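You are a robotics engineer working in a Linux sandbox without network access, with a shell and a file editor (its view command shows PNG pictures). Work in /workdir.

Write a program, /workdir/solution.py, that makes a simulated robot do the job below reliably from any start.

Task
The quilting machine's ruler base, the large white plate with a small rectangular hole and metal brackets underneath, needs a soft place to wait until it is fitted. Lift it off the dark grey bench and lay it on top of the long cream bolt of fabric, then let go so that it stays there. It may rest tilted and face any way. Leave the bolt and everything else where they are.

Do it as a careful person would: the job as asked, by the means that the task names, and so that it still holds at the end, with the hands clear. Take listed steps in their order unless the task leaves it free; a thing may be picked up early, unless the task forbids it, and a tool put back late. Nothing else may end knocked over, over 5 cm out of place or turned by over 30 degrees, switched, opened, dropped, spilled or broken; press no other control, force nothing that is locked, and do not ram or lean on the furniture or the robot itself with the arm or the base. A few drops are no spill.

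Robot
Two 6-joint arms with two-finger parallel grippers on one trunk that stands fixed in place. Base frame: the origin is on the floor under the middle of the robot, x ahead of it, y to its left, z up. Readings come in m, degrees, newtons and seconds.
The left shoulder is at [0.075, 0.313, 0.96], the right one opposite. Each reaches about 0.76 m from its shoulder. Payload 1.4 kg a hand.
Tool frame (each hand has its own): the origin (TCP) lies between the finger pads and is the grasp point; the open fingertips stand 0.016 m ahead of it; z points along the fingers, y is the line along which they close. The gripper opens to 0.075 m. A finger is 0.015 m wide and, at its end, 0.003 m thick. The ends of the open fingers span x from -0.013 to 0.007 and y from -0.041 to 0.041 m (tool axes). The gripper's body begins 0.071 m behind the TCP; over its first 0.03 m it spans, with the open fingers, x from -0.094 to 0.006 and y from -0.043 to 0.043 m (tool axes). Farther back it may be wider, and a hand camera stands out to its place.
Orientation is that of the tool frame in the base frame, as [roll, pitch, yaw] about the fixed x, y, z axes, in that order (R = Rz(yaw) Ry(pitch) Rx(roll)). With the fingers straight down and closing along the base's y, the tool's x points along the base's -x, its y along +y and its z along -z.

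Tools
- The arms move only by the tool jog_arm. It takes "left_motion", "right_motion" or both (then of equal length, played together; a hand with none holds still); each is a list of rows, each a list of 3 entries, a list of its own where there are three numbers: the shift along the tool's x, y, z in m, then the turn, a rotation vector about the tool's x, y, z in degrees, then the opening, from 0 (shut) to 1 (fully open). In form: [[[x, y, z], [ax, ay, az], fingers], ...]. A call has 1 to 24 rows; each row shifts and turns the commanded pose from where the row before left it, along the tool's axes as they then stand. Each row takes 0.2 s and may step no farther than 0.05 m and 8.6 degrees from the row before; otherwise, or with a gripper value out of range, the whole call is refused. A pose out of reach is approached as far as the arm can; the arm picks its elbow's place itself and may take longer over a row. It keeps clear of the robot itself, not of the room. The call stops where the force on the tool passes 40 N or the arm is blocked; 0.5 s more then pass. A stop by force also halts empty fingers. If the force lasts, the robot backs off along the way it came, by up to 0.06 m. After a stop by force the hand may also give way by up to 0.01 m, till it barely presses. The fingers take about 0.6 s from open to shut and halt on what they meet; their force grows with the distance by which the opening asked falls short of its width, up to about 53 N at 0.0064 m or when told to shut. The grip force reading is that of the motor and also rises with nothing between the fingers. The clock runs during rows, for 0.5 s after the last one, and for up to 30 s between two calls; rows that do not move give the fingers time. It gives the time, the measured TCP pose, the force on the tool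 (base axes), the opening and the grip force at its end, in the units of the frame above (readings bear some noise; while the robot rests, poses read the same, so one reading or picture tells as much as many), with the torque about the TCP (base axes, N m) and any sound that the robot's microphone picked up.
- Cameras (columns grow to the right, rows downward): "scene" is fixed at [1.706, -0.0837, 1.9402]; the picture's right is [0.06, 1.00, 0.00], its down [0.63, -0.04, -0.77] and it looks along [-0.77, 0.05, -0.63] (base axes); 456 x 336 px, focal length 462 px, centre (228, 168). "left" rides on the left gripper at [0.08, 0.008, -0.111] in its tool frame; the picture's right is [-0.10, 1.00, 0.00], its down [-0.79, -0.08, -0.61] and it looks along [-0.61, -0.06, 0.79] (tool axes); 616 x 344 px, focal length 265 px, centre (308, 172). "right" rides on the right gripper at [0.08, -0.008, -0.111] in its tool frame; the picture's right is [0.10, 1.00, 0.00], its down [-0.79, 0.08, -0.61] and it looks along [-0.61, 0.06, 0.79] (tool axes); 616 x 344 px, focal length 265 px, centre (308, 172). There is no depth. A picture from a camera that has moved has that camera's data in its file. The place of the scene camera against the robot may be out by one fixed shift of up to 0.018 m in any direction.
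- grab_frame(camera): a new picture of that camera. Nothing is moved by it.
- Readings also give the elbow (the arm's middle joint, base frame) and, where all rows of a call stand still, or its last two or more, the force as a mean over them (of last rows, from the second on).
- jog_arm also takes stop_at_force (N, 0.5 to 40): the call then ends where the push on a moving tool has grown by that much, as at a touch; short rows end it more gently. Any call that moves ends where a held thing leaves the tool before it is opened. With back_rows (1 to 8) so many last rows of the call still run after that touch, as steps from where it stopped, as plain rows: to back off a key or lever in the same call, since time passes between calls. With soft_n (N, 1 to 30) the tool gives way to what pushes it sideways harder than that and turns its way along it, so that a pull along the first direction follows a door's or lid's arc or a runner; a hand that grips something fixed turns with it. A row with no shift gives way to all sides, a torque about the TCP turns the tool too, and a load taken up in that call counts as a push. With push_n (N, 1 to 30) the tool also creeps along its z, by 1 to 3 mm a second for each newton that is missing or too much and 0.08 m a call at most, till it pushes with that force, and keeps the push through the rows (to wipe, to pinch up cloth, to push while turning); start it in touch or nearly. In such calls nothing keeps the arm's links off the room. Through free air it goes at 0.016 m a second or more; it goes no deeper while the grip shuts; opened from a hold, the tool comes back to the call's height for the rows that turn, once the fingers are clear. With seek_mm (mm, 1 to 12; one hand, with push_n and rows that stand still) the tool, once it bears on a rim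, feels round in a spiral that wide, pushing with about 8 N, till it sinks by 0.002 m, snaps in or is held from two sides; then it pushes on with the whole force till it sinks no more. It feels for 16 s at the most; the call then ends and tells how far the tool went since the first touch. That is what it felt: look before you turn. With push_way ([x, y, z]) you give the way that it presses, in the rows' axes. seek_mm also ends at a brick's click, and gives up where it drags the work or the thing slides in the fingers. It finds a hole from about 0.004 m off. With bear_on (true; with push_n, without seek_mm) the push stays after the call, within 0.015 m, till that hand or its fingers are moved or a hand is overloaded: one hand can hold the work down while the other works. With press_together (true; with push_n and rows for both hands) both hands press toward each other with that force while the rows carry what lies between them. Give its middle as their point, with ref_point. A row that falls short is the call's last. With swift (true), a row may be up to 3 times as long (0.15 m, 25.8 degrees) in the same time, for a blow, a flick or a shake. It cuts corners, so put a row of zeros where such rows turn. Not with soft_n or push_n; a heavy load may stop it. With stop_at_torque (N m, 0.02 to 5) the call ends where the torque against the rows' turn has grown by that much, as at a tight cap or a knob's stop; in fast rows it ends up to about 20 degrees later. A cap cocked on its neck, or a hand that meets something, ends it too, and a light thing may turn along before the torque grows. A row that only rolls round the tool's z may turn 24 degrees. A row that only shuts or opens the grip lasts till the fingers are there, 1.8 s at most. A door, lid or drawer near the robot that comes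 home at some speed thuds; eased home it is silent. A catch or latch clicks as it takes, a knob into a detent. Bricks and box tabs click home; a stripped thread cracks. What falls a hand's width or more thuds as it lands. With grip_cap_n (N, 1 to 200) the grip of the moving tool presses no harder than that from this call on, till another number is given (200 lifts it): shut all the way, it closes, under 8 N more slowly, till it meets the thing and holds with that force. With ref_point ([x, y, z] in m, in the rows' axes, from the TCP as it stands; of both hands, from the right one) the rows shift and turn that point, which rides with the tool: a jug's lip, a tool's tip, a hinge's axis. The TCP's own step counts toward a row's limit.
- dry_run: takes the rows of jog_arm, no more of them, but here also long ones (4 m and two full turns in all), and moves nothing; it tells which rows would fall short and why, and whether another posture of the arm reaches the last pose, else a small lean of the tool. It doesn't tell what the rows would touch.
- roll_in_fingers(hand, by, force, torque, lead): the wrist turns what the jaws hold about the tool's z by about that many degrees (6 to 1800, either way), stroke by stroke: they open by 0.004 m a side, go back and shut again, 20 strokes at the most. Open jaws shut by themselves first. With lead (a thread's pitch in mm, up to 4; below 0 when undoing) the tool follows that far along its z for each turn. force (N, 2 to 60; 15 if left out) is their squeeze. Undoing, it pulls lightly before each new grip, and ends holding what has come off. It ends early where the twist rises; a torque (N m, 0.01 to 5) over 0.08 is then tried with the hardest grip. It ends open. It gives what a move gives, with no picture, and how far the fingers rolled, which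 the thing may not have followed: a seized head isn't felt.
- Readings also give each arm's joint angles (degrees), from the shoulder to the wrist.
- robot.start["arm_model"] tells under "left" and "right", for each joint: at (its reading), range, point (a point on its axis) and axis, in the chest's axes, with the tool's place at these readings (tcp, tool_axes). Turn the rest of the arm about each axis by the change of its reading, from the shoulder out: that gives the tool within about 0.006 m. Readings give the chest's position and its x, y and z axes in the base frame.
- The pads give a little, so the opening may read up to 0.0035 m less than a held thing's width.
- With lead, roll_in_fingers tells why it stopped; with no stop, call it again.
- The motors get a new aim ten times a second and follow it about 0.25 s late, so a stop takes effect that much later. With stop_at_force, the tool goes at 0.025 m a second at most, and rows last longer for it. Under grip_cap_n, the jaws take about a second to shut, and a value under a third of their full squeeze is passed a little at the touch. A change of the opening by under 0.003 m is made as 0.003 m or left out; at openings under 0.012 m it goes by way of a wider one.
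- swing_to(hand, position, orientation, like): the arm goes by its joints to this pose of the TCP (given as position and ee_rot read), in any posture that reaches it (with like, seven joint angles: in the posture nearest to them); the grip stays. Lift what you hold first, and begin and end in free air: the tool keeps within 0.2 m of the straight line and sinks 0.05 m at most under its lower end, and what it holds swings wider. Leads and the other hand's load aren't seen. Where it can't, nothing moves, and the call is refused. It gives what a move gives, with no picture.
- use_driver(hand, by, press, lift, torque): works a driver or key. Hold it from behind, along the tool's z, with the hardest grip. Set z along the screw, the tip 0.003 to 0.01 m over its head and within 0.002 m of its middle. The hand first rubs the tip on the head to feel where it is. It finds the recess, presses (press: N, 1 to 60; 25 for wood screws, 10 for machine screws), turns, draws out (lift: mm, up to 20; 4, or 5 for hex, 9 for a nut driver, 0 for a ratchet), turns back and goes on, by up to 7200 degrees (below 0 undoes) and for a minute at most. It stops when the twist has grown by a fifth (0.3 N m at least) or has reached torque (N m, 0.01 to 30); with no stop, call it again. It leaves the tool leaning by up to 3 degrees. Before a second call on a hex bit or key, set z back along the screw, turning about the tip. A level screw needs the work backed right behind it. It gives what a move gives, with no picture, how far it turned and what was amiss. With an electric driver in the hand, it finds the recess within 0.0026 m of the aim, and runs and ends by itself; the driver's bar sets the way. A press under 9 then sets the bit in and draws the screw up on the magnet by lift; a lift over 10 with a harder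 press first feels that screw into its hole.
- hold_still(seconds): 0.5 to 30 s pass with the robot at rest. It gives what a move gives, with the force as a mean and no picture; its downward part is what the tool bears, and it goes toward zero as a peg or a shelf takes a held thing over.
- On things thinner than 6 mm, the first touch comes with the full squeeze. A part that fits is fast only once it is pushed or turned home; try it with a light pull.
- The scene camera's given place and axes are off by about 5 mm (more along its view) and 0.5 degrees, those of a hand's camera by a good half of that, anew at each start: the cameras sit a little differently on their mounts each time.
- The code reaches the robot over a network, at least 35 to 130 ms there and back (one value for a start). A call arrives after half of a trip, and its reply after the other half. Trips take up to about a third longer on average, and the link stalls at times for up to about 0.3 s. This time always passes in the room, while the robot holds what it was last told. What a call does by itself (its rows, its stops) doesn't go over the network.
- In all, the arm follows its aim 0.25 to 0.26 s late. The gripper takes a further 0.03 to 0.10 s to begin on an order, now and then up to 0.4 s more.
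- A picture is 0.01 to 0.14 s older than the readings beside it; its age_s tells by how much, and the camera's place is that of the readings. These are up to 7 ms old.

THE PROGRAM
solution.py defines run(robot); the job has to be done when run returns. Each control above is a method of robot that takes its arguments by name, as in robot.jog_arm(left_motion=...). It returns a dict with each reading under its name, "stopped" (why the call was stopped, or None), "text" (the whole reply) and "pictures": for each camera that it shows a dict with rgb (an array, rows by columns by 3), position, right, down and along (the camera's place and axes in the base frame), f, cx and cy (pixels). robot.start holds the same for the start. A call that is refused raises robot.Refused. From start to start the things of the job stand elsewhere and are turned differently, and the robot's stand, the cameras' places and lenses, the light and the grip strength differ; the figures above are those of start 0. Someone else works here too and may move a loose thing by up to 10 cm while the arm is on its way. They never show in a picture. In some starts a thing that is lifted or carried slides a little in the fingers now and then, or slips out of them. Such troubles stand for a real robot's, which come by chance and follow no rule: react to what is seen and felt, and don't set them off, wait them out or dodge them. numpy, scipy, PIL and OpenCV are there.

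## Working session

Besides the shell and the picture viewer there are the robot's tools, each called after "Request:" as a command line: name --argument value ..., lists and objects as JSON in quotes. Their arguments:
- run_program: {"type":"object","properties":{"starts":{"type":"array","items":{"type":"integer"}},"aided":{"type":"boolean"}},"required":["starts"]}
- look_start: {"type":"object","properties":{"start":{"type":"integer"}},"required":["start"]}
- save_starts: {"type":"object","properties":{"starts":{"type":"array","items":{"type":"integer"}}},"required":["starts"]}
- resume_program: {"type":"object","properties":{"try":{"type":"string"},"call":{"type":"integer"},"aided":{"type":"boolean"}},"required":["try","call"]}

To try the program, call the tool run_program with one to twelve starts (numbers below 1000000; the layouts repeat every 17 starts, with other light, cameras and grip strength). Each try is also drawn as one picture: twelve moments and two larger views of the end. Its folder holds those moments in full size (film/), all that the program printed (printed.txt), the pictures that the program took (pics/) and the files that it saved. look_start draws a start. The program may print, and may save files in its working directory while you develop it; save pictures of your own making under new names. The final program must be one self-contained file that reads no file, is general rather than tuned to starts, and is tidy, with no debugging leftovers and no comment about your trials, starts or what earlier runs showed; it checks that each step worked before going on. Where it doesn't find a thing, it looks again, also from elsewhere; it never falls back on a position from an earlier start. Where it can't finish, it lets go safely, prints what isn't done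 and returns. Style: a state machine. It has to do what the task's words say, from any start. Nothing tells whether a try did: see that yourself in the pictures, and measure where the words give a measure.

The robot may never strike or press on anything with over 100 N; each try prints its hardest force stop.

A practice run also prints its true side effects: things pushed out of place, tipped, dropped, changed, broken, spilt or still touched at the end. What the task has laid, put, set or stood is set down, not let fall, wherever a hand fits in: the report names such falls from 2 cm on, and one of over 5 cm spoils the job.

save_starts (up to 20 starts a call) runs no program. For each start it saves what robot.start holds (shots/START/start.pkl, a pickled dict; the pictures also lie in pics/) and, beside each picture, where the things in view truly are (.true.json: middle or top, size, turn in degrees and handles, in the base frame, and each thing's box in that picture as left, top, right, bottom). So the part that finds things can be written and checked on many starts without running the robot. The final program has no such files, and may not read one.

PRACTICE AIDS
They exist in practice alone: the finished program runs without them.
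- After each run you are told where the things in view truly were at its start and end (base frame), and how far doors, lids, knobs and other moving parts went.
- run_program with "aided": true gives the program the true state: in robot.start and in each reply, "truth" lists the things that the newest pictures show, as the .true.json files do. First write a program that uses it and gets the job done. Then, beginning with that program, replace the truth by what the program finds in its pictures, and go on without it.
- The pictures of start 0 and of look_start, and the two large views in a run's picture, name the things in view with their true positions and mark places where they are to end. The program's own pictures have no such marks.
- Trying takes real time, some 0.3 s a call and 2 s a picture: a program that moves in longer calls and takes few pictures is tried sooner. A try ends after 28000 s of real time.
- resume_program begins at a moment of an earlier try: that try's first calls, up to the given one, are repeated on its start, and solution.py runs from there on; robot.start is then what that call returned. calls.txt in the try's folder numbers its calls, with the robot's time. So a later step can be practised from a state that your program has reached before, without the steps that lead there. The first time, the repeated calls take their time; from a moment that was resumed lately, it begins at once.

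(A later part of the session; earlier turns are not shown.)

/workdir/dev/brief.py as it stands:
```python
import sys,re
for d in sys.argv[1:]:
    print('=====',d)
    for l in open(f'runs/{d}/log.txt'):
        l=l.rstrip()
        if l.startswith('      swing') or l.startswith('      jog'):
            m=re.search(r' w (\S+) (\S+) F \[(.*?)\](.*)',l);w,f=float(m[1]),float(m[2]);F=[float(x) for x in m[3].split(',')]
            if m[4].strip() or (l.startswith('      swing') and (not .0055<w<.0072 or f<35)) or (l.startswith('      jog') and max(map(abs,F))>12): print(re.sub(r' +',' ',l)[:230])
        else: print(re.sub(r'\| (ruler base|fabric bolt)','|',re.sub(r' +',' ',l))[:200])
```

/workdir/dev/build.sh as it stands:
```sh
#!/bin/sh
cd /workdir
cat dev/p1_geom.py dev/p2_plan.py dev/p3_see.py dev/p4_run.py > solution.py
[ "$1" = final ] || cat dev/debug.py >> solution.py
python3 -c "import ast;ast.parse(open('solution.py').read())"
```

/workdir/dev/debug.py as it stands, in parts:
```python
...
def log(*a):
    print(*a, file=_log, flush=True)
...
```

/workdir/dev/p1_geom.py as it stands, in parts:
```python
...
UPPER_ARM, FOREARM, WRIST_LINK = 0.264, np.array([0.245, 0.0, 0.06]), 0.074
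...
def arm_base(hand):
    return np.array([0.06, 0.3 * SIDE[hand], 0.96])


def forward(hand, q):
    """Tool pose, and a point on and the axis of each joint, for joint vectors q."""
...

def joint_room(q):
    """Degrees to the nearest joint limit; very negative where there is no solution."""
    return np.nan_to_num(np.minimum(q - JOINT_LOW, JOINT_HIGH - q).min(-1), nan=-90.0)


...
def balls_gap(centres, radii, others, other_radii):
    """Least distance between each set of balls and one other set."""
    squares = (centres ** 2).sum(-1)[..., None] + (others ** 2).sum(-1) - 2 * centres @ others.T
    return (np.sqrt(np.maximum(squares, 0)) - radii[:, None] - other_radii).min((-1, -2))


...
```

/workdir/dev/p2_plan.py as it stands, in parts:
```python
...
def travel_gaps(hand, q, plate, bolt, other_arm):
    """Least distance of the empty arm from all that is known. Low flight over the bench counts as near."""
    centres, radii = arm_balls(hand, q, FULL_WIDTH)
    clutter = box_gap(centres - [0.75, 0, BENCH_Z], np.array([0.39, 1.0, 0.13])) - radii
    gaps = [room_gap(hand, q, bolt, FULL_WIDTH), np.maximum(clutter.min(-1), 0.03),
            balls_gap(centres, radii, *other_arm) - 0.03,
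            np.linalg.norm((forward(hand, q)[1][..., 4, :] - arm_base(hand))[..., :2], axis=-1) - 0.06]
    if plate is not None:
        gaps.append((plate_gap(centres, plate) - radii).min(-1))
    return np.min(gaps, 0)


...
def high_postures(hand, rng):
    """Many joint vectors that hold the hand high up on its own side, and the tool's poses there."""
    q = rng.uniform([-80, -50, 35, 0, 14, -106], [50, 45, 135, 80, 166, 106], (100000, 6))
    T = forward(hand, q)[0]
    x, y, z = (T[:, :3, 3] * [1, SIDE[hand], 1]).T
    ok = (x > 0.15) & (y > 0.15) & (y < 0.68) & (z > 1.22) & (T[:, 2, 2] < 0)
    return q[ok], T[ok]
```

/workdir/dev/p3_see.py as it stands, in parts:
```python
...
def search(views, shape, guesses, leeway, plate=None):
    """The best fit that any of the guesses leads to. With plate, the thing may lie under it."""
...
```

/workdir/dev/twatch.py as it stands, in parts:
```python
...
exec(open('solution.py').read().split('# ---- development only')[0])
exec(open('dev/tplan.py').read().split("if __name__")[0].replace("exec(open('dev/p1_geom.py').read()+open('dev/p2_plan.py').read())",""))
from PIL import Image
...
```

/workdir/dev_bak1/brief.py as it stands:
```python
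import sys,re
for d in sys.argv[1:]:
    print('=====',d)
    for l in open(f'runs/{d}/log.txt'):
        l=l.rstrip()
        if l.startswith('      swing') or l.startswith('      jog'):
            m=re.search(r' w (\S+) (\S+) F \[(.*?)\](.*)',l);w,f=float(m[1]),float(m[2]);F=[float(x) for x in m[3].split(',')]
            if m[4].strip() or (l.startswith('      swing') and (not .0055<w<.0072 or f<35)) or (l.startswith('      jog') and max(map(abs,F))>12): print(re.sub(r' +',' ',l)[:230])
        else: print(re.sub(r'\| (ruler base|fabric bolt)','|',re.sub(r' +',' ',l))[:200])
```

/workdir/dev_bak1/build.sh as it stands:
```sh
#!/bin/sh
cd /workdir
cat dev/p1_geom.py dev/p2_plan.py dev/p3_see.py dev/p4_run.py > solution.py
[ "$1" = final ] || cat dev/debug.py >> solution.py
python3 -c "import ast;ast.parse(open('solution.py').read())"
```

```bash
cd /workdir && for s in 33 34 29; do grep -B2 "TROUBLE" runs/019_start$s/log.txt | tr -s ' ' | cut -c1-330; done; python3 dev/brief.py 019_start7 | grep "truth\|look" | cut -c1-150 | tail -22; grep -h "^      swing" runs/01[789]_*/log.txt | awk '{for(i=1;i<=NF;i++) if($i=="w" && ($(i+1)>0.0075 || $(i+1)<0.005 || $(i+2)<30)) print}' | tr -s ' ' | cut -c1-200
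```

```text
prepare t=0.0 cpu=1.5
 plan left bolt=True cost 0.82 grip [-0.136 0.09 -0.004] hd -35.0 droop 0.0 roll -0.0 along -0.02 skew 20 goal [ 0.594 -0.207 1.057] yaw 27.5 tilt 25.2
 TROUBLE the right arm has no free way
--
 jog_a r t 20.4 q [ -2.3 -0.8 49.3 82.5 69.5 -61.5] off [ 172.1 -9. 0.1 -218. 22.3 170.4] e [ 0.186 0.072 -0.152] w 0.0749 0.1 F [-0.3, 0.4, -2.5] 
 jog_a r t 22.5 q [-20.4 -25.2 44.2 79.5 76.4 -71.7] off [ 190.2 15.4 5.2 -215. 15.4 180.6] e [ 0.015 0.002 -0.008] w 0.0749 0.0 F [-0.8, 0.0, 3.4] right hand out of reach, approached as far as the arm can: row 7 (row 7: the arm can't take that pose from this posture; short by 0.016 m and 3.0 degrees)
 TROUBLE the right arm was stopped on its way
--
 plan left bolt=True cost 0.83 grip [-0.136 0.09 -0.004] hd -35.0 droop 0.0 roll -0.0 along -0.02 skew 20 goal [ 0.595 -0.208 1.057] yaw 27.5 tilt 25.2
 jog_a r t 34.7 q [-41.6 -29.9 53.2 59.8 56.6 -56.3] off [ -94.8 5.1 33.5 -220.5 -25.8 174.8] e [0.034 0.038 0.114] w 0.0749 0.0 F [-0.5, 0.8, 4.0] right hand out of reach, approached as far as the arm can: row 11 (row 11: the arm can't take that pose from this posture; short by 0.017 m and 2.0 degrees)
 TROUBLE the right arm was stopped on its way
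--
prepare t=45.7 cpu=8.2
 plan left bolt=True cost 0.83 grip [-0.136 0.09 -0.004] hd -35.0 droop 0.0 roll -0.0 along -0.02 skew 20 goal [ 0.595 -0.208 1.057] yaw 27.4 tilt 25.2
 TROUBLE the right arm has no free way
--
prepare t=60.2 cpu=10.4
 plan left bolt=True cost 0.82 grip [-0.136 0.09 -0.004] hd -35.0 droop 0.0 roll -0.0 along -0.02 skew 20 goal [ 0.594 -0.208 1.057] yaw 27.5 tilt 25.2
 TROUBLE the right arm has no free way
prepare t=0.0 cpu=1.4
 plan left bolt=True cost 1.11 grip [-0.136 0.09 -0.004] hd -35.0 droop 0.0 roll -0.0 along 0.00 skew 30 goal [ 0.625 -0.152 1.057] yaw 31.9 tilt 25.2
 TROUBLE the right arm has no free way
--
prepare t=14.2 cpu=3.7
 plan left bolt=True cost 1.11 grip [-0.136 0.09 -0.004] hd -35.0 droop 0.0 roll -0.0 along -0.00 skew 30 goal [ 0.627 -0.151 1.057] yaw 32.0 tilt 25.2
 TROUBLE the right arm has no free way
--
 jog_a r t 60.2 q [ 20.2 -25.3 45.1 76.2 115.5 -66.7] off [-1.4 -1.2 2. -1. -1.2 -0.8] e [0.001 0.001 0.002] w 0.075 0.0 F [-0.3, -0.1, 3.9] 
approach t=60.2 cpu=6.6
 TROUBLE the left arm has no free way
--
prepare t=65.0 cpu=8.2
 plan left bolt=True cost 1.11 grip [-0.136 0.09 -0.004] hd -35.0 droop 0.0 roll -0.0 along 0.00 skew 30 goal [ 0.626 -0.153 1.057] yaw 31.9 tilt 25.2
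 TROUBLE the right arm has no free way
--
 jog_a r t 76.0 q [-46. -21.4 62.8 58.4 37.1 -76.6] off [-0.5 0.4 -1.4 0.3 -0.8 -0.2] e [ 0.002 -0.001 -0.006] w 0.075 0.2 F [-0.3, 1.0, -6.7] 
approach t=76.0 cpu=10.8
 TROUBLE the left arm has no free way
--
prepare t=98.0 cpu=12.8
 plan left bolt=True cost 1.11 grip [-0.136 0.09 -0.004] hd -35.0 droop 0.0 roll -0.0 along -0.00 skew 30 goal [ 0.624 -0.151 1.057] yaw 31.8 tilt 25.2
 TROUBLE the right arm has no free way
prepare t=0.0 cpu=1.4
 plan left bolt=True cost 0.92 grip [-0.136 0.09 -0.004] hd -35.0 droop 0.0 roll -0.0 along -0.02 skew 25 goal [ 0.618 -0.182 1.057] yaw 28.2 tilt 25.2
 TROUBLE the right arm has no free way
 truth | [0.667, 0.057, 0.975] yaw 29.0 tilt 25 | [0.798, -0.216, 0.967] yaw 22.0 tilt 0
 v10 look 2 | [0.659 0.041 1.015] yaw 29.6 tilt 25.0 q 1.19 d 0.13 | [ 0.78 -0.216 0.945] yaw 22.6 tilt 0.0 q 1.10 d 0.14
 truth | [0.668, 0.057, 0.974] yaw 29.0 tilt 25 | [0.798, -0.216, 0.967] yaw 22.0 tilt 0
 v11 look 2 | [0.661 0.041 1.014] yaw 29.6 tilt 25.6 q 1.31 d 0.10 | [ 0.781 -0.216 0.945] yaw 22.6 tilt 0.0 q 1.10 d 0.14
 truth | [0.668, 0.057, 0.974] yaw 29.0 tilt 25 | [0.798, -0.216, 0.967] yaw 22.0 tilt 0
 v13 look 2 | [0.66 0.043 1.014] yaw 29.3 tilt 25.1 q 1.16 d 0.14 | [ 0.779 -0.215 0.945] yaw 22.3 tilt 0.0 q 0.93 d 0.17
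 truth | [0.668, 0.057, 0.974] yaw 29.0 tilt 25 | [0.798, -0.216, 0.967] yaw 22.0 tilt 0
 v15 look 2 | [0.66 0.043 1.015] yaw 29.2 tilt 25.1 q 1.15 d 0.14 | [ 0.779 -0.216 0.945] yaw 22.3 tilt 0.1 q 0.93 d 0.17
 truth | [0.668, 0.057, 0.974] yaw 29.0 tilt 25 | [0.798, -0.216, 0.967] yaw 22.0 tilt 0
 v16 look 2 | [0.66 0.042 1.014] yaw 29.3 tilt 25.1 q 1.05 d 0.15 | [ 0.779 -0.216 0.945] yaw 22.3 tilt 0.1 q 0.93 d 0.18
 truth | [0.665, 0.061, 1.047] yaw 30.0 tilt 26 | [0.798, -0.216, 0.967] yaw 22.0 tilt 0
 v17 look 2 | [0.66 0.045 1.088] yaw 29.9 tilt 26.9 q 0.86 d 0.13 | [ 0.779 -0.217 0.945] yaw 22.4 tilt 0.0 q 0.86 d 0.19
 truth | [0.739, -0.071, 1.047] yaw 53.0 tilt 26 | [0.798, -0.216, 0.967] yaw 22.0 tilt 0
 v18 look 2 | [ 0.737 -0.081 1.085] yaw 53.1 tilt 27.5 q 0.69 d 0.24 | [ 0.779 -0.216 0.945] yaw 22.4 tilt 0.0 q 0.57 d 0.22
 truth | [0.794, -0.233, 1.059] yaw 77.0 tilt 24 | [0.798, -0.216, 0.967] yaw 22.0 tilt 0
 v19 look 2 | [ 0.792 -0.239 1.095] yaw 76.9 tilt 25.1 q 0.84 d 0.14 | [ 0.777 -0.214 0.945] yaw 21.4 tilt 0.0 q 0.25 d 0.30
 truth | [0.794, -0.237, 1.021] yaw 75.0 tilt 24 | [0.798, -0.216, 0.967] yaw 22.0 tilt 0
 v20 look 2 | [ 0.79 -0.244 1.057] yaw 75.1 tilt 24.9 q 0.80 d 0.17 | [ 0.778 -0.217 0.945] yaw 21.9 tilt 0.0 q 0.27 d 0.33
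 truth | [0.795, -0.236, 1.016] yaw 75.0 tilt 26 | [0.798, -0.216, 0.966] yaw 22.0 tilt 0
 v21 look 2 | [ 0.793 -0.242 1.053] yaw 75.2 tilt 26.4 q 0.88 d 0.12 | [ 0.777 -0.216 0.945] yaw 22.1 tilt 0.0 q 0.27 d 0.33
 truth | [0.795, -0.236, 1.016] yaw 75.0 tilt 26 | [0.798, -0.216, 0.966] yaw 22.0 tilt 0
 v23 look 3 | [ 0.794 -0.242 1.053] yaw 75.2 tilt 25.7 q 1.33 d 0.09 | [ 0.778 -0.216 0.945] yaw 22.2 tilt 0.1 q 0.51 d 0.21
 swing l t 27.1 q [-29.6 -3.6 117.2 0.8 28.5 43. ] off [ 0.2 -2.9 -3.2 -6.9 -4.9 1.5] e [ 0.005 0.009 -0.054] w 0.0155 4.5 F [-0.2, -2.2, -10.8] 
 swing l t 31.2 q [-29.5 -5. 110.8 3.3 28.2 46.6] off [ 0.1 -2.6 -2.1 -8.7 -4.9 2.8] e [ 0.01 0.011 -0.049] w 0.0233 13.3 F [3.6, 2.8, -2.2] 
 swing l t 27.5 q [-33.2 -19.3 133.6 1.4 27.9 51.6] off [-0.1 -2.4 -3.3 -7.6 -4.7 1.4] e [ 0.003 0.006 -0.049] w 0.0127 3.6 F [-0.4, 0.2, -11.3] 
```

```bash
cd /workdir && python3 - <<'E'
p='dev/p2_plan.py'; s=open(p).read()
s=s.replace('''            balls_gap(centres, radii, *other_arm) - 0.03,
            np.linalg.norm((forward(hand, q)[1][..., 4, :] - arm_base(hand))[..., :2], axis=-1) - 0.06]
''','''            balls_gap(centres, radii, *other_arm) - 0.03, wrist_reach(q) - 0.04]
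''')
s=s.replace("(T[:, 2, 2] < 0)\n","(T[:, 2, 2] < 0) & (wrist_reach(q) > 0.1)\n")
open(p,'w').write(s)
p='dev/p1_geom.py'; s=open(p).read()
s=s.replace('''def joint_room(q):''','''def wrist_reach(q):
    """How far the wrist is in front of the arm's upright axis. Close to that axis a jog loses its way."""
    upper, fore, link = np.moveaxis(np.radians(np.cumsum(q[..., 1:4], -1)), -1, 0)
    return 0.02 + UPPER_ARM * np.sin(upper) + FOREARM[0] * np.sin(fore) - FOREARM[2] * np.cos(fore) + WRIST_LINK * np.sin(link)


def joint_room(q):''')
open(p,'w').write(s)
E
sh dev/build.sh final; python3 dev/twatch.py; python3 - <<'E'
exec(open('/workdir/dev/p1_geom.py').read())
q=np.array([10,-20,60,70,50,30.]);print(wrist_reach(q),np.linalg.norm((forward('left',q)[1][4]-arm_base('left'))[:2]))
E
sh dev/build.sh; grep -l "w 0.0155 4.5\|w 0.0233 13.3\|w 0.0127 3.6" runs/01[789]_*/log.txt
```

```text
0 right [-57. -18.  81.  33.  22. -69.] [ 0.34  -0.474  1.343] gap 0.153 0.41s
1 right [-66. -17.  60.  75.  18. -91.] [ 0.278 -0.436  1.355] gap 0.091 0.37s
2 right [-50. -20.  77.  52.  34. -72.] [ 0.334 -0.448  1.314] gap 0.105 0.35s
3 right [-76.   6.  64.  69.  25. -82.] [ 0.276 -0.631  1.222] gap 0.159 0.35s
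4 right [-57.  -5.  69.  44.  17. -79.] [ 0.371 -0.508  1.324] gap 0.408 0.35s
5 right [-55. -18.  58.  63.  40. -69.] [ 0.288 -0.445  1.376] gap 0.181 0.40s
6 right [-53.  11.  42.  64.  32. -75.] [ 0.394 -0.549  1.313] gap 0.366 0.33s
7 left [-16.  11.  39.  50.  37. -94.] [0.494 0.311 1.395] gap 0.188 0.34s
8 right [-56. -20.  65.  59.  27. -77.] [ 0.302 -0.427  1.367] gap 0.398 0.36s
9 right [-67.   7.  54.  67.  21. -91.] [ 0.336 -0.592  1.282] gap 0.36 0.31s
10 right [-50. -15.  70.  46.  33. -66.] [ 0.349 -0.463  1.349] gap 0.24 0.32s
11 right [-55. -18.  58.  63.  40. -69.] [ 0.288 -0.445  1.376] gap 0.165 0.34s
12 right [-56. -20.  65.  59.  27. -77.] [ 0.302 -0.427  1.367] gap 0.138 0.34s
13 right [-55. -18.  58.  63.  40. -69.] [ 0.288 -0.445  1.376] gap 0.252 0.40s
14 right [-48.  -8.  39.  76.  42. -80.] [ 0.307 -0.438  1.392] gap 0.176 0.31s
15 right [-67.   7.  54.  67.  21. -91.] [ 0.336 -0.592  1.282] gap 0.315 0.37s
16 right [-50. -20.  77.  52.  34. -72.] [ 0.334 -0.448  1.314] gap 0.116 0.35s
0.11076423388624412 0.11076423388624418
runs/017_start10/log.txt
runs/018_start18/log.txt
```

Request:
run_program --starts '[33,34,35,36,37,38,39,40,41,42,43,44]' --aided true

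```text
start 33: the program ran to its end; ended at 95 s after 103 calls; force stops 0; side effects: none; picture: runs/020_start33/film.png
truly, at the start (base frame, m): ruler base middle [0.528, 0.263, 0.974], turned 3.0 degrees; fabric bolt middle [0.628, -0.203, 0.967], turned 138.0 degrees; clamp bracket middle [0.478, 0.29, 1.001], slid to 0.0 (shut -0.002, open 0.0); left bench drawer middle [0.525, 0.474, 0.847], slid to 0.0 (shut 0.0, open 0.34); hex key middle [0.65, 0.45, 0.947], turned -80.0 degrees
truly, at the end (base frame, m): ruler base middle [0.591, -0.187, 1.016], turned 26.0 degrees; fabric bolt middle [0.628, -0.203, 0.966], turned 137.0 degrees; clamp bracket middle [0.534, -0.182, 1.043], slid to 0.0 (shut -0.002, open 0.0)
truly, parts that move: clamp bracket slides from -2 (shut) to 0 (open) mm: 0 at the start, 0 to 0 on the way, 0 at the end; left bench drawer slides from 0 (shut) to 340 (open) mm: 0 at the start, 0 to 0 on the way, 0 at the end; knurled clamp knob turns from 0 (shut) to 1584 (open) degrees: 0 at the start, 0 to 0.2 on the way, 0.2 at the end; right bench drawer slides from 0 (shut) to 340 (open) mm: 0 at the start, 0 to 0 on the way, 0 at the end
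Done: the ruler base lies on the bolt.

start 34: the program ran to its end; ended at 101 s after 102 calls; force stops 0; side effects: none; picture: runs/020_start34/film.png
truly, at the start (base frame, m): ruler base middle [0.528, 0.263, 0.974], turned 3.0 degrees; fabric bolt middle [0.647, -0.126, 0.967], turned 153.0 degrees; clamp bracket middle [0.478, 0.29, 1.001], slid to 0.0 (shut -0.002, open 0.0); left bench drawer middle [0.525, 0.474, 0.847], slid to 0.0 (shut 0.0, open 0.34); hex key middle [0.65, 0.45, 0.947], turned -80.0 degrees; terry wiping pad middle [0.65, 0.59, 0.956]
truly, at the end (base frame, m): ruler base middle [0.623, -0.136, 1.016], turned 31.0 degrees; fabric bolt middle [0.647, -0.126, 0.966], turned 153.0 degrees
truly, parts that move: clamp bracket slides from -2 (shut) to 0 (open) mm: 0 at the start, 0 to 0 on the way, 0 at the end; left bench drawer slides from 0 (shut) to 340 (open) mm: 0 at the start, 0 to 0 on the way, 0 at the end; knurled clamp knob turns from 0 (shut) to 1584 (open) degrees: 0 at the start, 0 to 0.6 on the way, 0.6 at the end; right bench drawer slides from 0 (shut) to 340 (open) mm: 0 at the start, 0 to 0 on the way, 0 at the end
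Done: the ruler base lies on the bolt.

start 35: the program ran to its end; ended at 92 s after 100 calls; force stops 0; side effects: none; picture: runs/020_start35/film.png
truly, at the start (base frame, m): ruler base middle [0.528, 0.263, 0.974], turned 3.0 degrees; fabric bolt middle [0.586, -0.223, 0.967], turned 114.0 degrees; clamp bracket middle [0.478, 0.29, 1.001], slid to 0.0 (shut -0.002, open 0.0); left bench drawer middle [0.525, 0.474, 0.847], slid to 0.0 (shut 0.0, open 0.34); hex key middle [0.65, 0.45, 0.947], turned -80.0 degrees; terry wiping pad middle [0.65, 0.59, 0.956]
truly, at the end (base frame, m): ruler base middle [0.572, -0.21, 1.017], turned 22.0 degrees; fabric bolt middle [0.586, -0.223, 0.966], turned 114.0 degrees
truly, parts that move: clamp bracket slides from -2 (shut) to 0 (open) mm: 0 at the start, 0 to 0 on the way, 0 at the end; left bench drawer slides from 0 (shut) to 340 (open) mm: 0 at the start, 0 to 0 on the way, 0 at the end; knurled clamp knob turns from 0 (shut) to 1584 (open) degrees: 0 at the start, 0 to 1.4 on the way, 1.4 at the end; right bench drawer slides from 0 (shut) to 340 (open) mm: 0 at the start, 0 to 0 on the way, 0 at the end
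Done: the ruler base lies on the bolt.

start 36: the program ran to its end; ended at 105 s after 108 calls; force stops 0; side effects: none; picture: runs/020_start36/film.png
truly, at the start (base frame, m): ruler base middle [0.528, 0.263, 0.974], turned 3.0 degrees; fabric bolt middle [0.622, -0.188, 0.967], turned -18.0 degrees; clamp bracket middle [0.478, 0.29, 1.001], slid to 0.0 (shut -0.002, open 0.0); left bench drawer middle [0.525, 0.474, 0.847], slid to 0.0 (shut 0.0, open 0.34); terry wiping pad middle [0.65, 0.59, 0.956]
truly, at the end (base frame, m): ruler base middle [0.585, -0.204, 1.016], turned 25.0 degrees; fabric bolt middle [0.622, -0.188, 0.966], turned -18.0 degrees; clamp bracket middle [0.528, -0.198, 1.043], slid to 0.0 (shut -0.002, open 0.0); knurled clamp knob middle [0.52, -0.185, 1.0], turned to 1.2 degrees (shut 0.0, open 1584.0)
truly, parts that move: clamp bracket slides from -2 (shut) to 0 (open) mm: 0 at the start, 0 to 0 on the way, 0 at the end; left bench drawer slides from 0 (shut) to 340 (open) mm: 0 at the start, 0 to 0 on the way, 0 at the end; knurled clamp knob turns from 0 (shut) to 1584 (open) degrees: 0 at the start, 0 to 1.2 on the way, 1.2 at the end; right bench drawer slides from 0 (shut) to 340 (open) mm: 0 at the start, 0 to 0 on the way, 0 at the end
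Done: the ruler base lies on the bolt.

start 37: the program ran to its end; ended at 92 s after 97 calls; force stops 0; side effects: none; picture: runs/020_start37/film.png
truly, at the start (base frame, m): ruler base middle [0.528, 0.263, 0.974], turned 3.0 degrees; fabric bolt middle [0.709, -0.194, 0.967], turned 144.0 degrees; clamp bracket middle [0.478, 0.29, 1.001], slid to 0.0 (shut -0.002, open 0.0); left bench drawer middle [0.525, 0.474, 0.847], slid to 0.0 (shut 0.0, open 0.34); terry wiping pad middle [0.65, 0.59, 0.956]
truly, at the end (base frame, m): ruler base middle [0.635, -0.165, 1.016], turned 27.0 degrees; fabric bolt middle [0.709, -0.194, 0.966], turned 144.0 degrees
truly, parts that move: clamp bracket slides from -2 (shut) to 0 (open) mm: 0 at the start, 0 to 0 on the way, 0 at the end; left bench drawer slides from 0 (shut) to 340 (open) mm: 0 at the start, 0 to 0 on the way, 0 at the end; knurled clamp knob turns from 0 (shut) to 1584 (open) degrees: 0 at the start, 0 to 0 on the way, 0 at the end; right bench drawer slides from 0 (shut) to 340 (open) mm: 0 at the start, 0 to 0 on the way, 0 at the end
Done: the ruler base lies on the bolt.

start 38: the program ran to its end; ended at 93 s after 100 calls; force stops 0; side effects: none; picture: runs/020_start38/film.png
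truly, at the start (base frame, m): ruler base middle [0.529, 0.263, 0.974], turned 2.0 degrees; fabric bolt middle [0.592, -0.216, 0.967], turned -156.0 degrees; clamp bracket middle [0.479, 0.29, 1.001], slid to -0.0 (shut -0.002, open 0.0); left bench drawer middle [0.525, 0.474, 0.847], slid to 0.0 (shut 0.0, open 0.34); right bench drawer middle [0.525, -0.094, 0.847], slid to 0.0 (shut 0.0, open 0.34)
truly, at the end (base frame, m): ruler base middle [0.595, -0.221, 1.017], turned -56.0 degrees; fabric bolt middle [0.592, -0.216, 0.966], turned -156.0 degrees; clamp bracket middle [0.593, -0.164, 1.043], slid to 0.0 (shut -0.002, open 0.0)
truly, parts that move: clamp bracket slides from -2 (shut) to 0 (open) mm: -0 at the start, -0 to -0 on the way, 0 at the end; left bench drawer slides from 0 (shut) to 340 (open) mm: 0 at the start, 0 to 0 on the way, 0 at the end; right bench drawer slides from 0 (shut) to 340 (open) mm: 0 at the start, 0 to 0 on the way, 0 at the end; knurled clamp knob turns from 0 (shut) to 1584 (open) degrees: 0 at the start, 0 to 0 on the way, 0 at the end
Done: the ruler base lies on the bolt.

start 39: the program ran to its end; ended at 92 s after 95 calls; force stops 0; side effects: none; picture: runs/020_start39/film.png
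truly, at the start (base frame, m): ruler base middle [0.578, 0.263, 0.974], turned 3.0 degrees; fabric bolt middle [0.767, -0.182, 0.967], turned 154.0 degrees; knurled clamp knob middle [0.525, 0.305, 0.958], turned to 0.0 degrees (shut 0.0, open 1584.0); left bench drawer middle [0.575, 0.474, 0.847], slid to 0.0 (shut 0.0, open 0.34)
truly, at the end (base frame, m): ruler base middle [0.674, -0.156, 1.016], turned 28.0 degrees; fabric bolt middle [0.767, -0.182, 0.966], turned 154.0 degrees
truly, parts that move: knurled clamp knob turns from 0 (shut) to 1584 (open) degrees: 0 at the start, 0 to 2.1 on the way, 1.7 at the end; left bench drawer slides from 0 (shut) to 340 (open) mm: 0 at the start, 0 to 0 on the way, 0 at the end; clamp bracket slides from -2 (shut) to 0 (open) mm: 0 at the start, 0 to 0 on the way, 0 at the end; right bench drawer slides from 0 (shut) to 340 (open) mm: 0 at the start, 0 to 0 on the way, 0 at the end
Done: the ruler base lies on the bolt.

start 40: the program ran to its end; ended at 68 s after 77 calls; force stops 0; side effects: none; picture: runs/020_start40/film.png
truly, at the start (base frame, m): ruler base middle [0.578, 0.263, 0.974], turned 3.0 degrees; fabric bolt middle [0.688, -0.178, 0.967], turned -99.0 degrees; clamp bracket middle [0.528, 0.29, 1.001], slid to 0.0 (shut -0.002, open 0.0); knurled clamp knob middle [0.525, 0.305, 0.958], turned to 0.0 degrees (shut 0.0, open 1584.0); left bench drawer middle [0.575, 0.474, 0.847], slid to 0.0 (shut 0.0, open 0.34)
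truly, at the end (base frame, m): ruler base middle [0.689, -0.164, 1.017], turned -10.0 degrees; fabric bolt middle [0.688, -0.178, 0.966], turned -99.0 degrees
truly, parts that move: clamp bracket slides from -2 (shut) to 0 (open) mm: 0 at the start, 0 to 0 on the way, 0 at the end; knurled clamp knob turns from 0 (shut) to 1584 (open) degrees: 0 at the start, 0 to 0 on the way, 0 at the end; left bench drawer slides from 0 (shut) to 340 (open) mm: 0 at the start, 0 to 0 on the way, 0 at the end
Done: the ruler base lies on the bolt.

start 41: the program ran to its end; ended at 180 s after 172 calls; force stops 0; side effects: none; picture: runs/020_start41/film.png
truly, at the start (base frame, m): ruler base middle [0.578, 0.213, 0.974], turned 3.0 degrees; fabric bolt middle [0.798, -0.216, 0.967], turned 22.0 degrees; clamp bracket middle [0.528, 0.24, 1.001], slid to 0.0 (shut -0.002, open 0.0); knurled clamp knob middle [0.525, 0.255, 0.958], turned to 0.0 degrees (shut 0.0, open 1584.0); left bench drawer middle [0.575, 0.424, 0.847], slid to 0.0 (shut 0.0, open 0.34)
truly, at the end (base frame, m): ruler base middle [0.781, -0.255, 1.016], turned 74.0 degrees; fabric bolt middle [0.798, -0.216, 0.966], turned 22.0 degrees; clamp bracket middle [0.74, -0.294, 1.043], slid to 0.0 (shut -0.002, open 0.0); knurled clamp knob middle [0.724, -0.292, 1.0], turned to 0.0 degrees (shut 0.0, open 1584.0)
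truly, parts that move: clamp bracket slides from -2 (shut) to 0 (open) mm: 0 at the start, 0 to 0 on the way, 0 at the end; knurled clamp knob turns from 0 (shut) to 1584 (open) degrees: 0 at the start, 0 to 0 on the way, 0 at the end; left bench drawer slides from 0 (shut) to 340 (open) mm: 0 at the start, 0 to 0 on the way, 0 at the end; right bench drawer slides from 0 (shut) to 340 (open) mm: 0 at the start, 0 to 0 on the way, 0 at the end
Done: the ruler base lies on the bolt.

start 42: the program ran to its end; ended at 86 s after 99 calls; force stops 0; side effects: none; picture: runs/020_start42/film.png
truly, at the start (base frame, m): ruler base middle [0.528, 0.263, 0.974], turned 3.0 degrees; fabric bolt middle [0.694, -0.083, 0.967], turned 11.0 degrees; knurled clamp knob middle [0.475, 0.305, 0.958], turned to 0.0 degrees (shut 0.0, open 1584.0); clamp bracket middle [0.478, 0.29, 1.001], slid to 0.0 (shut -0.002, open 0.0); left bench drawer middle [0.525, 0.474, 0.847], slid to 0.0 (shut 0.0, open 0.34); terry wiping pad middle [0.65, 0.59, 0.956]
truly, at the end (base frame, m): ruler base middle [0.671, -0.102, 1.017], turned -55.0 degrees; fabric bolt middle [0.694, -0.083, 0.966], turned 11.0 degrees
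truly, parts that move: knurled clamp knob turns from 0 (shut) to 1584 (open) degrees: 0 at the start, 0 to 0 on the way, 0 at the end; clamp bracket slides from -2 (shut) to 0 (open) mm: 0 at the start, 0 to 0 on the way, 0 at the end; left bench drawer slides from 0 (shut) to 340 (open) mm: 0 at the start, 0 to 0 on the way, 0 at the end
Done: the ruler base lies on the bolt.

start 43: the program ran to its end; ended at 81 s after 92 calls; force stops 0; side effects: none; picture: runs/020_start43/film.png
truly, at the start (base frame, m): ruler base middle [0.528, 0.263, 0.974], turned 3.0 degrees; fabric bolt middle [0.693, -0.229, 0.967], turned 26.0 degrees; clamp bracket middle [0.478, 0.29, 1.001], slid to 0.0 (shut -0.002, open 0.0); left bench drawer middle [0.525, 0.474, 0.847], slid to 0.0 (shut 0.0, open 0.34); hex key middle [0.65, 0.45, 0.947], turned -80.0 degrees; terry wiping pad middle [0.65, 0.59, 0.956]
truly, at the end (base frame, m): ruler base middle [0.644, -0.27, 1.017], turned -40.0 degrees; fabric bolt middle [0.693, -0.229, 0.966], turned 26.0 degrees; clamp bracket middle [0.626, -0.216, 1.043], slid to 0.0 (shut -0.002, open 0.0)
truly, parts that move: clamp bracket slides from -2 (shut) to 0 (open) mm: 0 at the start, 0 to 0 on the way, 0 at the end; left bench drawer slides from 0 (shut) to 340 (open) mm: 0 at the start, 0 to 0 on the way, 0 at the end; knurled clamp knob turns from 0 (shut) to 1584 (open) degrees: 0 at the start, 0 to 0 on the way, 0 at the end; right bench drawer slides from 0 (shut) to 340 (open) mm: 0 at the start, 0 to 0 on the way, 0 at the end
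Done: the ruler base lies on the bolt.

start 44: the program ran to its end; ended at 95 s after 97 calls; force stops 0; side effects: none; picture: runs/020_start44/film.png
truly, at the start (base frame, m): ruler base middle [0.578, 0.269, 0.974], turned 0.0 degrees; fabric bolt middle [0.757, -0.098, 0.967], turned -29.0 degrees; clamp bracket middle [0.53, 0.298, 1.001], slid to 0.0 (shut -0.002, open 0.0); knurled clamp knob middle [0.527, 0.313, 0.958], turned to 0.0 degrees (shut 0.0, open 1584.0); left bench drawer middle [0.575, 0.474, 0.847], slid to 0.0 (shut 0.0, open 0.34); hex key middle [0.7, 0.45, 0.947], turned -80.0 degrees
truly, at the end (base frame, m): ruler base middle [0.702, -0.084, 1.016], turned 34.0 degrees; fabric bolt middle [0.757, -0.098, 0.966], turned -29.0 degrees
truly, parts that move: clamp bracket slides from -2 (shut) to 0 (open) mm: 0 at the start, 0 to 0 on the way, 0 at the end; knurled clamp knob turns from 0 (shut) to 1584 (open) degrees: 0 at the start, 0 to 0.1 on the way, 0.1 at the end; left bench drawer slides from 0 (shut) to 340 (open) mm: 0 at the start, 0 to 0 on the way, 0 at the end
Done: the ruler base lies on the bolt.
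```

```bash
cd /workdir && cat > dev/summ.py <<'E'
import sys,re,glob
for d in sorted(sum((glob.glob(f'runs/{a}*') for a in sys.argv[1:]),[])):
    try: L=open(d+'/log.txt').read().split('\n')
    except OSError: continue
    st=[l.split()[0] for l in L if re.match(r'[a-z_]+ t=',l)]
    sl=sum(1 for l in L if l.startswith('      swing') and (m:=re.search(r' w (\S+) (\S+) F',l)) and (not .005<float(m[1])<.0075 or float(m[2])<25))
    q=[[float(x) for x in re.findall(r' q (\S+)',l)] for l in L if ' look ' in l]
    al=[float(re.search(r'align q (\S+)',l)[1]) for l in L if 'align q' in l]
    F=max([max(abs(float(x)) for x in re.search(r'F \[(.*?)\]',l)[1].split(',')) for l in L if ' F [' in l] or [0])
    print(d[5:],'prep',st.count('prepare'),'lift',st.count('lift'),'carry',st.count('carry'),'slides',sl,'trouble',sum('TROUBLE' in l for l in L),
          'minq',min(x[0] for x in q),min(x[1] for x in q),'align',min(al or [9]),'F',F,'1cam',sum(' look 1' in l for l in L))
E
python3 dev/summ.py 017 019 020
```

```text
017_start10 prep 1 lift 1 carry 5 slides 2 trouble 0 minq 0.94 0.31 align 0.44 F 14.2 1cam 1
017_start11 prep 1 lift 1 carry 4 slides 0 trouble 0 minq 1.0 0.42 align 0.44 F 15.7 1cam 1
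017_start12 prep 1 lift 1 carry 4 slides 0 trouble 0 minq 1.0 0.39 align 0.44 F 15.9 1cam 1
017_start13 prep 1 lift 1 carry 4 slides 0 trouble 0 minq 0.93 0.44 align 0.49 F 15.3 1cam 1
017_start14 prep 1 lift 1 carry 4 slides 0 trouble 0 minq 1.0 0.37 align 0.48 F 16.7 1cam 1
017_start15 prep 1 lift 1 carry 4 slides 0 trouble 1 minq 1.0 0.25 align 0.4 F 15.0 1cam 1
017_start16 prep 1 lift 1 carry 4 slides 0 trouble 12 minq 1.0 0.33 align 0.48 F 15.3 1cam 1
017_start9 prep 1 lift 1 carry 5 slides 0 trouble 0 minq 1.0 0.58 align 0.32 F 16.9 1cam 1
019_start16 prep 1 lift 1 carry 4 slides 0 trouble 0 minq 0.93 0.44 align 0.0 F 14.7 1cam 1
019_start18 prep 1 lift 1 carry 4 slides 0 trouble 0 minq 1.0 0.4 align 0.27 F 14.2 1cam 1
019_start19 prep 1 lift 1 carry 5 slides 0 trouble 0 minq 1.0 0.65 align 0.0 F 17.0 1cam 1
019_start27 prep 1 lift 1 carry 4 slides 0 trouble 0 minq 1.0 0.42 align 0.36 F 15.8 1cam 1
019_start28 prep 1 lift 1 carry 4 slides 0 trouble 0 minq 0.62 0.25 align 0.0 F 14.4 1cam 1
019_start29 prep 2 lift 1 carry 4 slides 0 trouble 1 minq 1.0 0.35 align 0.36 F 15.3 1cam 1
019_start30 prep 1 lift 1 carry 4 slides 0 trouble 0 minq 0.93 0.31 align 0.36 F 15.6 1cam 1
019_start31 prep 1 lift 1 carry 4 slides 0 trouble 0 minq 0.98 0.38 align 0.29 F 15.1 1cam 1
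019_start32 prep 1 lift 1 carry 4 slides 0 trouble 0 minq 1.0 0.34 align 0.42 F 14.3 1cam 1
019_start33 prep 6 lift 1 carry 4 slides 0 trouble 5 minq 0.9 0.55 align 0.17 F 16.2 1cam 1
019_start34 prep 7 lift 1 carry 4 slides 0 trouble 6 minq 1.0 0.54 align 0.0 F 14.4 1cam 1
019_start7 prep 2 lift 2 carry 5 slides 0 trouble 0 minq 0.69 0.25 align 0.0 F 17.9 1cam 1
020_start33 prep 1 lift 1 carry 4 slides 0 trouble 0 minq 1.0 0.48 align 0.0 F 15.4 1cam 1
020_start34 prep 1 lift 1 carry 4 slides 0 trouble 0 minq 1.0 0.46 align 0.0 F 15.5 1cam 1
020_start35 prep 1 lift 1 carry 4 slides 0 trouble 0 minq 0.93 0.23 align 0.31 F 14.8 1cam 1
020_start36 prep 1 lift 1 carry 5 slides 1 trouble 0 minq 1.0 0.32 align 0.0 F 16.7 1cam 1
020_start37 prep 1 lift 1 carry 4 slides 0 trouble 0 minq 1.0 0.44 align 0.15 F 15.3 1cam 1
020_start38 prep 2 lift 1 carry 4 slides 0 trouble 0 minq 0.99 0.45 align 0.46 F 16.7 1cam 1
020_start39 prep 1 lift 1 carry 4 slides 0 trouble 0 minq 0.99 0.41 align 0.21 F 15.2 1cam 1
020_start40 prep 1 lift 1 carry 4 slides 0 trouble 0 minq 0.96 0.44 align 0.0 F 14.8 1cam 1
020_start41 prep 2 lift 2 carry 5 slides 0 trouble 0 minq 0.92 0.43 align 0.38 F 17.3 1cam 1
020_start42 prep 1 lift 1 carry 6 slides 0 trouble 0 minq 1.0 0.49 align 0.48 F 17.6 1cam 1
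020_start43 prep 1 lift 1 carry 5 slides 0 trouble 0 minq 1.0 0.51 align 0.29 F 14.7 1cam 1
020_start44 prep 1 lift 1 carry 4 slides 0 trouble 0 minq 1.0 0.48 align 0.33 F 15.3 1cam 1
```

Request:
run_program --starts '[45,46,47,48,49,50,51,52,53,54,55,56]'

```text
start 45: the program ran to its end; ended at 96 s after 100 calls; force stops 0; side effects: none; picture: runs/021_start45/film.png
truly, at the start (base frame, m): ruler base middle [0.578, 0.313, 0.974], turned 3.0 degrees; fabric bolt middle [0.708, -0.162, 0.967], turned 148.0 degrees; knurled clamp knob middle [0.525, 0.355, 0.958], turned to 0.0 degrees (shut 0.0, open 1584.0); left bench drawer middle [0.575, 0.524, 0.847], slid to 0.0 (shut 0.0, open 0.34)
truly, at the end (base frame, m): ruler base middle [0.651, -0.15, 1.016], turned 27.0 degrees; fabric bolt middle [0.708, -0.162, 0.966], turned 148.0 degrees
truly, parts that move: knurled clamp knob turns from 0 (shut) to 1584 (open) degrees: 0 at the start, 0 to 0.4 on the way, 0.4 at the end; left bench drawer slides from 0 (shut) to 340 (open) mm: 0 at the start, 0 to 0 on the way, 0 at the end; clamp bracket slides from -2 (shut) to 0 (open) mm: 0 at the start, 0 to 0 on the way, 0 at the end
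Done: the ruler base lies on the bolt.

start 46: the program ran to its end; ended at 90 s after 97 calls; force stops 0; side effects: none; picture: runs/021_start46/film.png
truly, at the start (base frame, m): ruler base middle [0.528, 0.218, 0.974], turned 0.0 degrees; fabric bolt middle [0.65, -0.173, 0.967], turned -37.0 degrees; clamp bracket middle [0.48, 0.248, 1.001], slid to -0.0 (shut -0.002, open 0.0); left bench drawer middle [0.525, 0.424, 0.847], slid to 0.0 (shut 0.0, open 0.34); hex key middle [0.65, 0.4, 0.947], turned -80.0 degrees; terry wiping pad middle [0.65, 0.54, 0.956]
truly, at the end (base frame, m): ruler base middle [0.614, -0.156, 1.016], turned 28.0 degrees; fabric bolt middle [0.65, -0.173, 0.966], turned -37.0 degrees
truly, parts that move: clamp bracket slides from -2 (shut) to 0 (open) mm: -0 at the start, -0 to -0 on the way, 0 at the end; left bench drawer slides from 0 (shut) to 340 (open) mm: 0 at the start, 0 to 0 on the way, 0 at the end; knurled clamp knob turns from 0 (shut) to 1584 (open) degrees: 0 at the start, 0 to 1 on the way, 1 at the end
Done: the ruler base lies on the bolt.

start 47: the program ran to its end; ended at 100 s after 98 calls; force stops 0; side effects: none; picture: runs/021_start47/film.png
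truly, at the start (base frame, m): ruler base middle [0.577, 0.267, 0.974], turned 3.0 degrees; fabric bolt middle [0.717, -0.168, 0.967], turned -73.0 degrees; knurled clamp knob middle [0.524, 0.308, 0.958], turned to 0.0 degrees (shut 0.0, open 1584.0); left bench drawer middle [0.575, 0.474, 0.847], slid to 0.0 (shut 0.0, open 0.34)
truly, at the end (base frame, m): ruler base middle [0.707, -0.164, 1.017], turned 6.0 degrees; fabric bolt middle [0.717, -0.168, 0.966], turned -73.0 degrees
truly, parts that move: knurled clamp knob turns from 0 (shut) to 1584 (open) degrees: 0 at the start, 0 to 0 on the way, 0 at the end; left bench drawer slides from 0 (shut) to 340 (open) mm: 0 at the start, 0 to 0 on the way, 0 at the end
take: the fingers didn't shut on the plate
Done: the ruler base lies on the bolt.

start 48: the program ran to its end; ended at 87 s after 90 calls; force stops 0; side effects: none; picture: runs/021_start48/film.png
truly, at the start (base frame, m): ruler base middle [0.578, 0.213, 0.974], turned 3.0 degrees; fabric bolt middle [0.723, -0.237, 0.967], turned 132.0 degrees; clamp bracket middle [0.528, 0.24, 1.001], slid to 0.0 (shut -0.002, open 0.0); knurled clamp knob middle [0.525, 0.255, 0.958], turned to 0.0 degrees (shut 0.0, open 1584.0); left bench drawer middle [0.575, 0.424, 0.847], slid to 0.0 (shut 0.0, open 0.34)
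truly, at the end (base frame, m): ruler base middle [0.676, -0.206, 1.016], turned 15.0 degrees; fabric bolt middle [0.723, -0.237, 0.966], turned 132.0 degrees
truly, parts that move: clamp bracket slides from -2 (shut) to 0 (open) mm: 0 at the start, 0 to 0 on the way, 0 at the end; knurled clamp knob turns from 0 (shut) to 1584 (open) degrees: 0 at the start, 0 to 1.7 on the way, 1.2 at the end; left bench drawer slides from 0 (shut) to 340 (open) mm: 0 at the start, 0 to 0 on the way, 0 at the end; right bench drawer slides from 0 (shut) to 340 (open) mm: 0 at the start, 0 to 0 on the way, 0 at the end
Done: the ruler base lies on the bolt.

start 49: the program ran to its end; ended at 86 s after 92 calls; force stops 0; side effects: none; picture: runs/021_start49/film.png
truly, at the start (base frame, m): ruler base middle [0.528, 0.263, 0.974], turned 3.0 degrees; fabric bolt middle [0.621, -0.195, 0.967], turned 82.0 degrees; knurled clamp knob middle [0.475, 0.305, 0.958], turned to 0.0 degrees (shut 0.0, open 1584.0); clamp bracket middle [0.478, 0.29, 1.001], slid to 0.0 (shut -0.002, open 0.0); left bench drawer middle [0.525, 0.474, 0.847], slid to 0.0 (shut 0.0, open 0.34)
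truly, at the end (base frame, m): ruler base middle [0.62, -0.181, 1.017], turned -9.0 degrees; fabric bolt middle [0.621, -0.195, 0.966], turned 82.0 degrees
truly, parts that move: knurled clamp knob turns from 0 (shut) to 1584 (open) degrees: 0 at the start, 0 to 0 on the way, 0 at the end; clamp bracket slides from -2 (shut) to 0 (open) mm: 0 at the start, 0 to 0 on the way, 0 at the end; left bench drawer slides from 0 (shut) to 340 (open) mm: 0 at the start, 0 to 0 on the way, 0 at the end
Done: the ruler base lies on the bolt.

start 50: the program ran to its end; ended at 98 s after 102 calls; force stops 0; side effects: none; picture: runs/021_start50/film.png
truly, at the start (base frame, m): ruler base middle [0.528, 0.263, 0.974], turned 3.0 degrees; fabric bolt middle [0.628, -0.203, 0.967], turned 138.0 degrees; clamp bracket middle [0.478, 0.29, 1.001], slid to 0.0 (shut -0.002, open 0.0); left bench drawer middle [0.525, 0.474, 0.847], slid to 0.0 (shut 0.0, open 0.34); terry wiping pad middle [0.65, 0.59, 0.956]
truly, at the end (base frame, m): ruler base middle [0.595, -0.186, 1.016], turned 26.0 degrees; fabric bolt middle [0.628, -0.203, 0.966], turned 137.0 degrees; clamp bracket middle [0.538, -0.18, 1.043], slid to 0.0 (shut -0.002, open 0.0)
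truly, parts that move: clamp bracket slides from -2 (shut) to 0 (open) mm: 0 at the start, 0 to 0 on the way, 0 at the end; left bench drawer slides from 0 (shut) to 340 (open) mm: 0 at the start, 0 to 0 on the way, 0 at the end; knurled clamp knob turns from 0 (shut) to 1584 (open) degrees: 0 at the start, 0 to 0 on the way, 0 at the end; right bench drawer slides from 0 (shut) to 340 (open) mm: 0 at the start, 0 to 0 on the way, 0 at the end
Done: the ruler base lies on the bolt.

start 51: the program ran to its end; ended at 94 s after 108 calls; force stops 0; side effects: none; picture: runs/021_start51/film.png
truly, at the start (base frame, m): ruler base middle [0.528, 0.263, 0.974], turned 3.0 degrees; fabric bolt middle [0.647, -0.126, 0.967], turned 153.0 degrees; knurled clamp knob middle [0.475, 0.305, 0.958], turned to 0.0 degrees (shut 0.0, open 1584.0); clamp bracket middle [0.478, 0.29, 1.001], slid to 0.0 (shut -0.002, open 0.0); left bench drawer middle [0.525, 0.474, 0.847], slid to 0.0 (shut 0.0, open 0.34); terry wiping pad middle [0.65, 0.59, 0.956]
truly, at the end (base frame, m): ruler base middle [0.622, -0.158, 1.016], turned 15.0 degrees; fabric bolt middle [0.647, -0.126, 0.966], turned 153.0 degrees
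truly, parts that move: knurled clamp knob turns from 0 (shut) to 1584 (open) degrees: 0 at the start, 0 to 0 on the way, 0 at the end; clamp bracket slides from -2 (shut) to 0 (open) mm: 0 at the start, 0 to 0 on the way, 0 at the end; left bench drawer slides from 0 (shut) to 340 (open) mm: 0 at the start, 0 to 0 on the way, 0 at the end
Done: the ruler base lies on the bolt.

start 52: the program ran to its end; ended at 96 s after 102 calls; force stops 0; side effects: none; picture: runs/021_start52/film.png
truly, at the start (base frame, m): ruler base middle [0.528, 0.263, 0.974], turned 3.0 degrees; fabric bolt middle [0.586, -0.223, 0.967], turned 114.0 degrees; clamp bracket middle [0.478, 0.29, 1.001], slid to 0.0 (shut -0.002, open 0.0); left bench drawer middle [0.525, 0.474, 0.847], slid to 0.0 (shut 0.0, open 0.34); terry wiping pad middle [0.65, 0.59, 0.956]
truly, at the end (base frame, m): ruler base middle [0.577, -0.21, 1.017], turned 22.0 degrees; fabric bolt middle [0.586, -0.223, 0.966], turned 114.0 degrees; clamp bracket middle [0.521, -0.201, 1.043], slid to -0.0 (shut -0.002, open 0.0); knurled clamp knob middle [0.513, -0.188, 1.0], turned to 1.8 degrees (shut 0.0, open 1584.0)
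truly, parts that move: clamp bracket slides from -2 (shut) to 0 (open) mm: 0 at the start, 0 to 0 on the way, -0 at the end; left bench drawer slides from 0 (shut) to 340 (open) mm: 0 at the start, 0 to 0 on the way, 0 at the end; knurled clamp knob turns from 0 (shut) to 1584 (open) degrees: 0 at the start, 0 to 1.8 on the way, 1.8 at the end
Done: the ruler base lies on the bolt.

start 53: the program ran to its end; ended at 92 s after 112 calls; force stops 0; side effects: none; picture: runs/021_start53/film.png
truly, at the start (base frame, m): ruler base middle [0.528, 0.263, 0.974], turned 3.0 degrees; fabric bolt middle [0.622, -0.188, 0.967], turned -18.0 degrees; knurled clamp knob middle [0.475, 0.305, 0.958], turned to 0.0 degrees (shut 0.0, open 1584.0); clamp bracket middle [0.478, 0.29, 1.001], slid to 0.0 (shut -0.002, open 0.0); left bench drawer middle [0.525, 0.474, 0.847], slid to 0.0 (shut 0.0, open 0.34); terry wiping pad middle [0.65, 0.59, 0.956]
truly, at the end (base frame, m): ruler base middle [0.567, -0.194, 1.017], turned -65.0 degrees; fabric bolt middle [0.622, -0.188, 0.966], turned -18.0 degrees
truly, parts that move: knurled clamp knob turns from 0 (shut) to 1584 (open) degrees: 0 at the start, 0 to 0 on the way, 0 at the end; clamp bracket slides from -2 (shut) to 0 (open) mm: 0 at the start, 0 to 0 on the way, 0 at the end; left bench drawer slides from 0 (shut) to 340 (open) mm: 0 at the start, 0 to 0 on the way, 0 at the end; right bench drawer slides from 0 (shut) to 340 (open) mm: 0 at the start, 0 to 0 on the way, 0 at the end
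Done: the ruler base lies on the bolt.

start 54: the program ran to its end; ended at 94 s after 99 calls; force stops 0; side effects: none; picture: runs/021_start54/film.png
truly, at the start (base frame, m): ruler base middle [0.528, 0.263, 0.974], turned 3.0 degrees; fabric bolt middle [0.709, -0.194, 0.967], turned 144.0 degrees; clamp bracket middle [0.478, 0.29, 1.001], slid to 0.0 (shut -0.002, open 0.0); left bench drawer middle [0.525, 0.474, 0.847], slid to 0.0 (shut 0.0, open 0.34); terry wiping pad middle [0.65, 0.59, 0.956]
truly, at the end (base frame, m): ruler base middle [0.637, -0.162, 1.016], turned 27.0 degrees; fabric bolt middle [0.709, -0.194, 0.966], turned 144.0 degrees
truly, parts that move: clamp bracket slides from -2 (shut) to 0 (open) mm: 0 at the start, 0 to 0 on the way, 0 at the end; left bench drawer slides from 0 (shut) to 340 (open) mm: 0 at the start, 0 to 0 on the way, 0 at the end; knurled clamp knob turns from 0 (shut) to 1584 (open) degrees: 0 at the start, 0 to 0.1 on the way, 0.1 at the end
Done: the ruler base lies on the bolt.

start 55: the program ran to its end; ended at 80 s after 83 calls; force stops 0; side effects: none; picture: runs/021_start55/film.png
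truly, at the start (base frame, m): ruler base middle [0.528, 0.263, 0.974], turned 3.0 degrees; fabric bolt middle [0.592, -0.216, 0.967], turned -156.0 degrees; left bench drawer middle [0.525, 0.474, 0.847], slid to 0.0 (shut 0.0, open 0.34); hex key middle [0.65, 0.45, 0.947], turned -80.0 degrees; right bench drawer middle [0.525, -0.094, 0.847], slid to 0.0 (shut 0.0, open 0.34)
truly, at the end (base frame, m): ruler base middle [0.578, -0.236, 1.017], turned -42.0 degrees; fabric bolt middle [0.592, -0.216, 0.966], turned -156.0 degrees
truly, parts that move: left bench drawer slides from 0 (shut) to 340 (open) mm: 0 at the start, 0 to 0 on the way, 0 at the end; right bench drawer slides from 0 (shut) to 340 (open) mm: 0 at the start, 0 to 0 on the way, 0 at the end; knurled clamp knob turns from 0 (shut) to 1584 (open) degrees: 0 at the start, 0 to 0.2 on the way, 0.2 at the end
Done: the ruler base lies on the bolt.

start 56: the program ran to its end; ended at 102 s after 113 calls; force stops 0; side effects: none; picture: runs/021_start56/film.png
truly, at the start (base frame, m): ruler base middle [0.578, 0.263, 0.974], turned 3.0 degrees; fabric bolt middle [0.767, -0.182, 0.967], turned 154.0 degrees; knurled clamp knob middle [0.525, 0.305, 0.958], turned to 0.0 degrees (shut 0.0, open 1584.0); left bench drawer middle [0.575, 0.474, 0.847], slid to 0.0 (shut 0.0, open 0.34)
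truly, at the end (base frame, m): ruler base middle [0.67, -0.157, 1.016], turned 27.0 degrees; fabric bolt middle [0.767, -0.182, 0.966], turned 154.0 degrees
truly, parts that move: knurled clamp knob turns from 0 (shut) to 1584 (open) degrees: 0 at the start, 0 to 0.9 on the way, 0.2 at the end; left bench drawer slides from 0 (shut) to 340 (open) mm: 0 at the start, 0 to 0 on the way, 0 at the end; clamp bracket slides from -2 (shut) to 0 (open) mm: 0 at the start, 0 to 0 on the way, 0 at the end
Done: the ruler base lies on the bolt.
```

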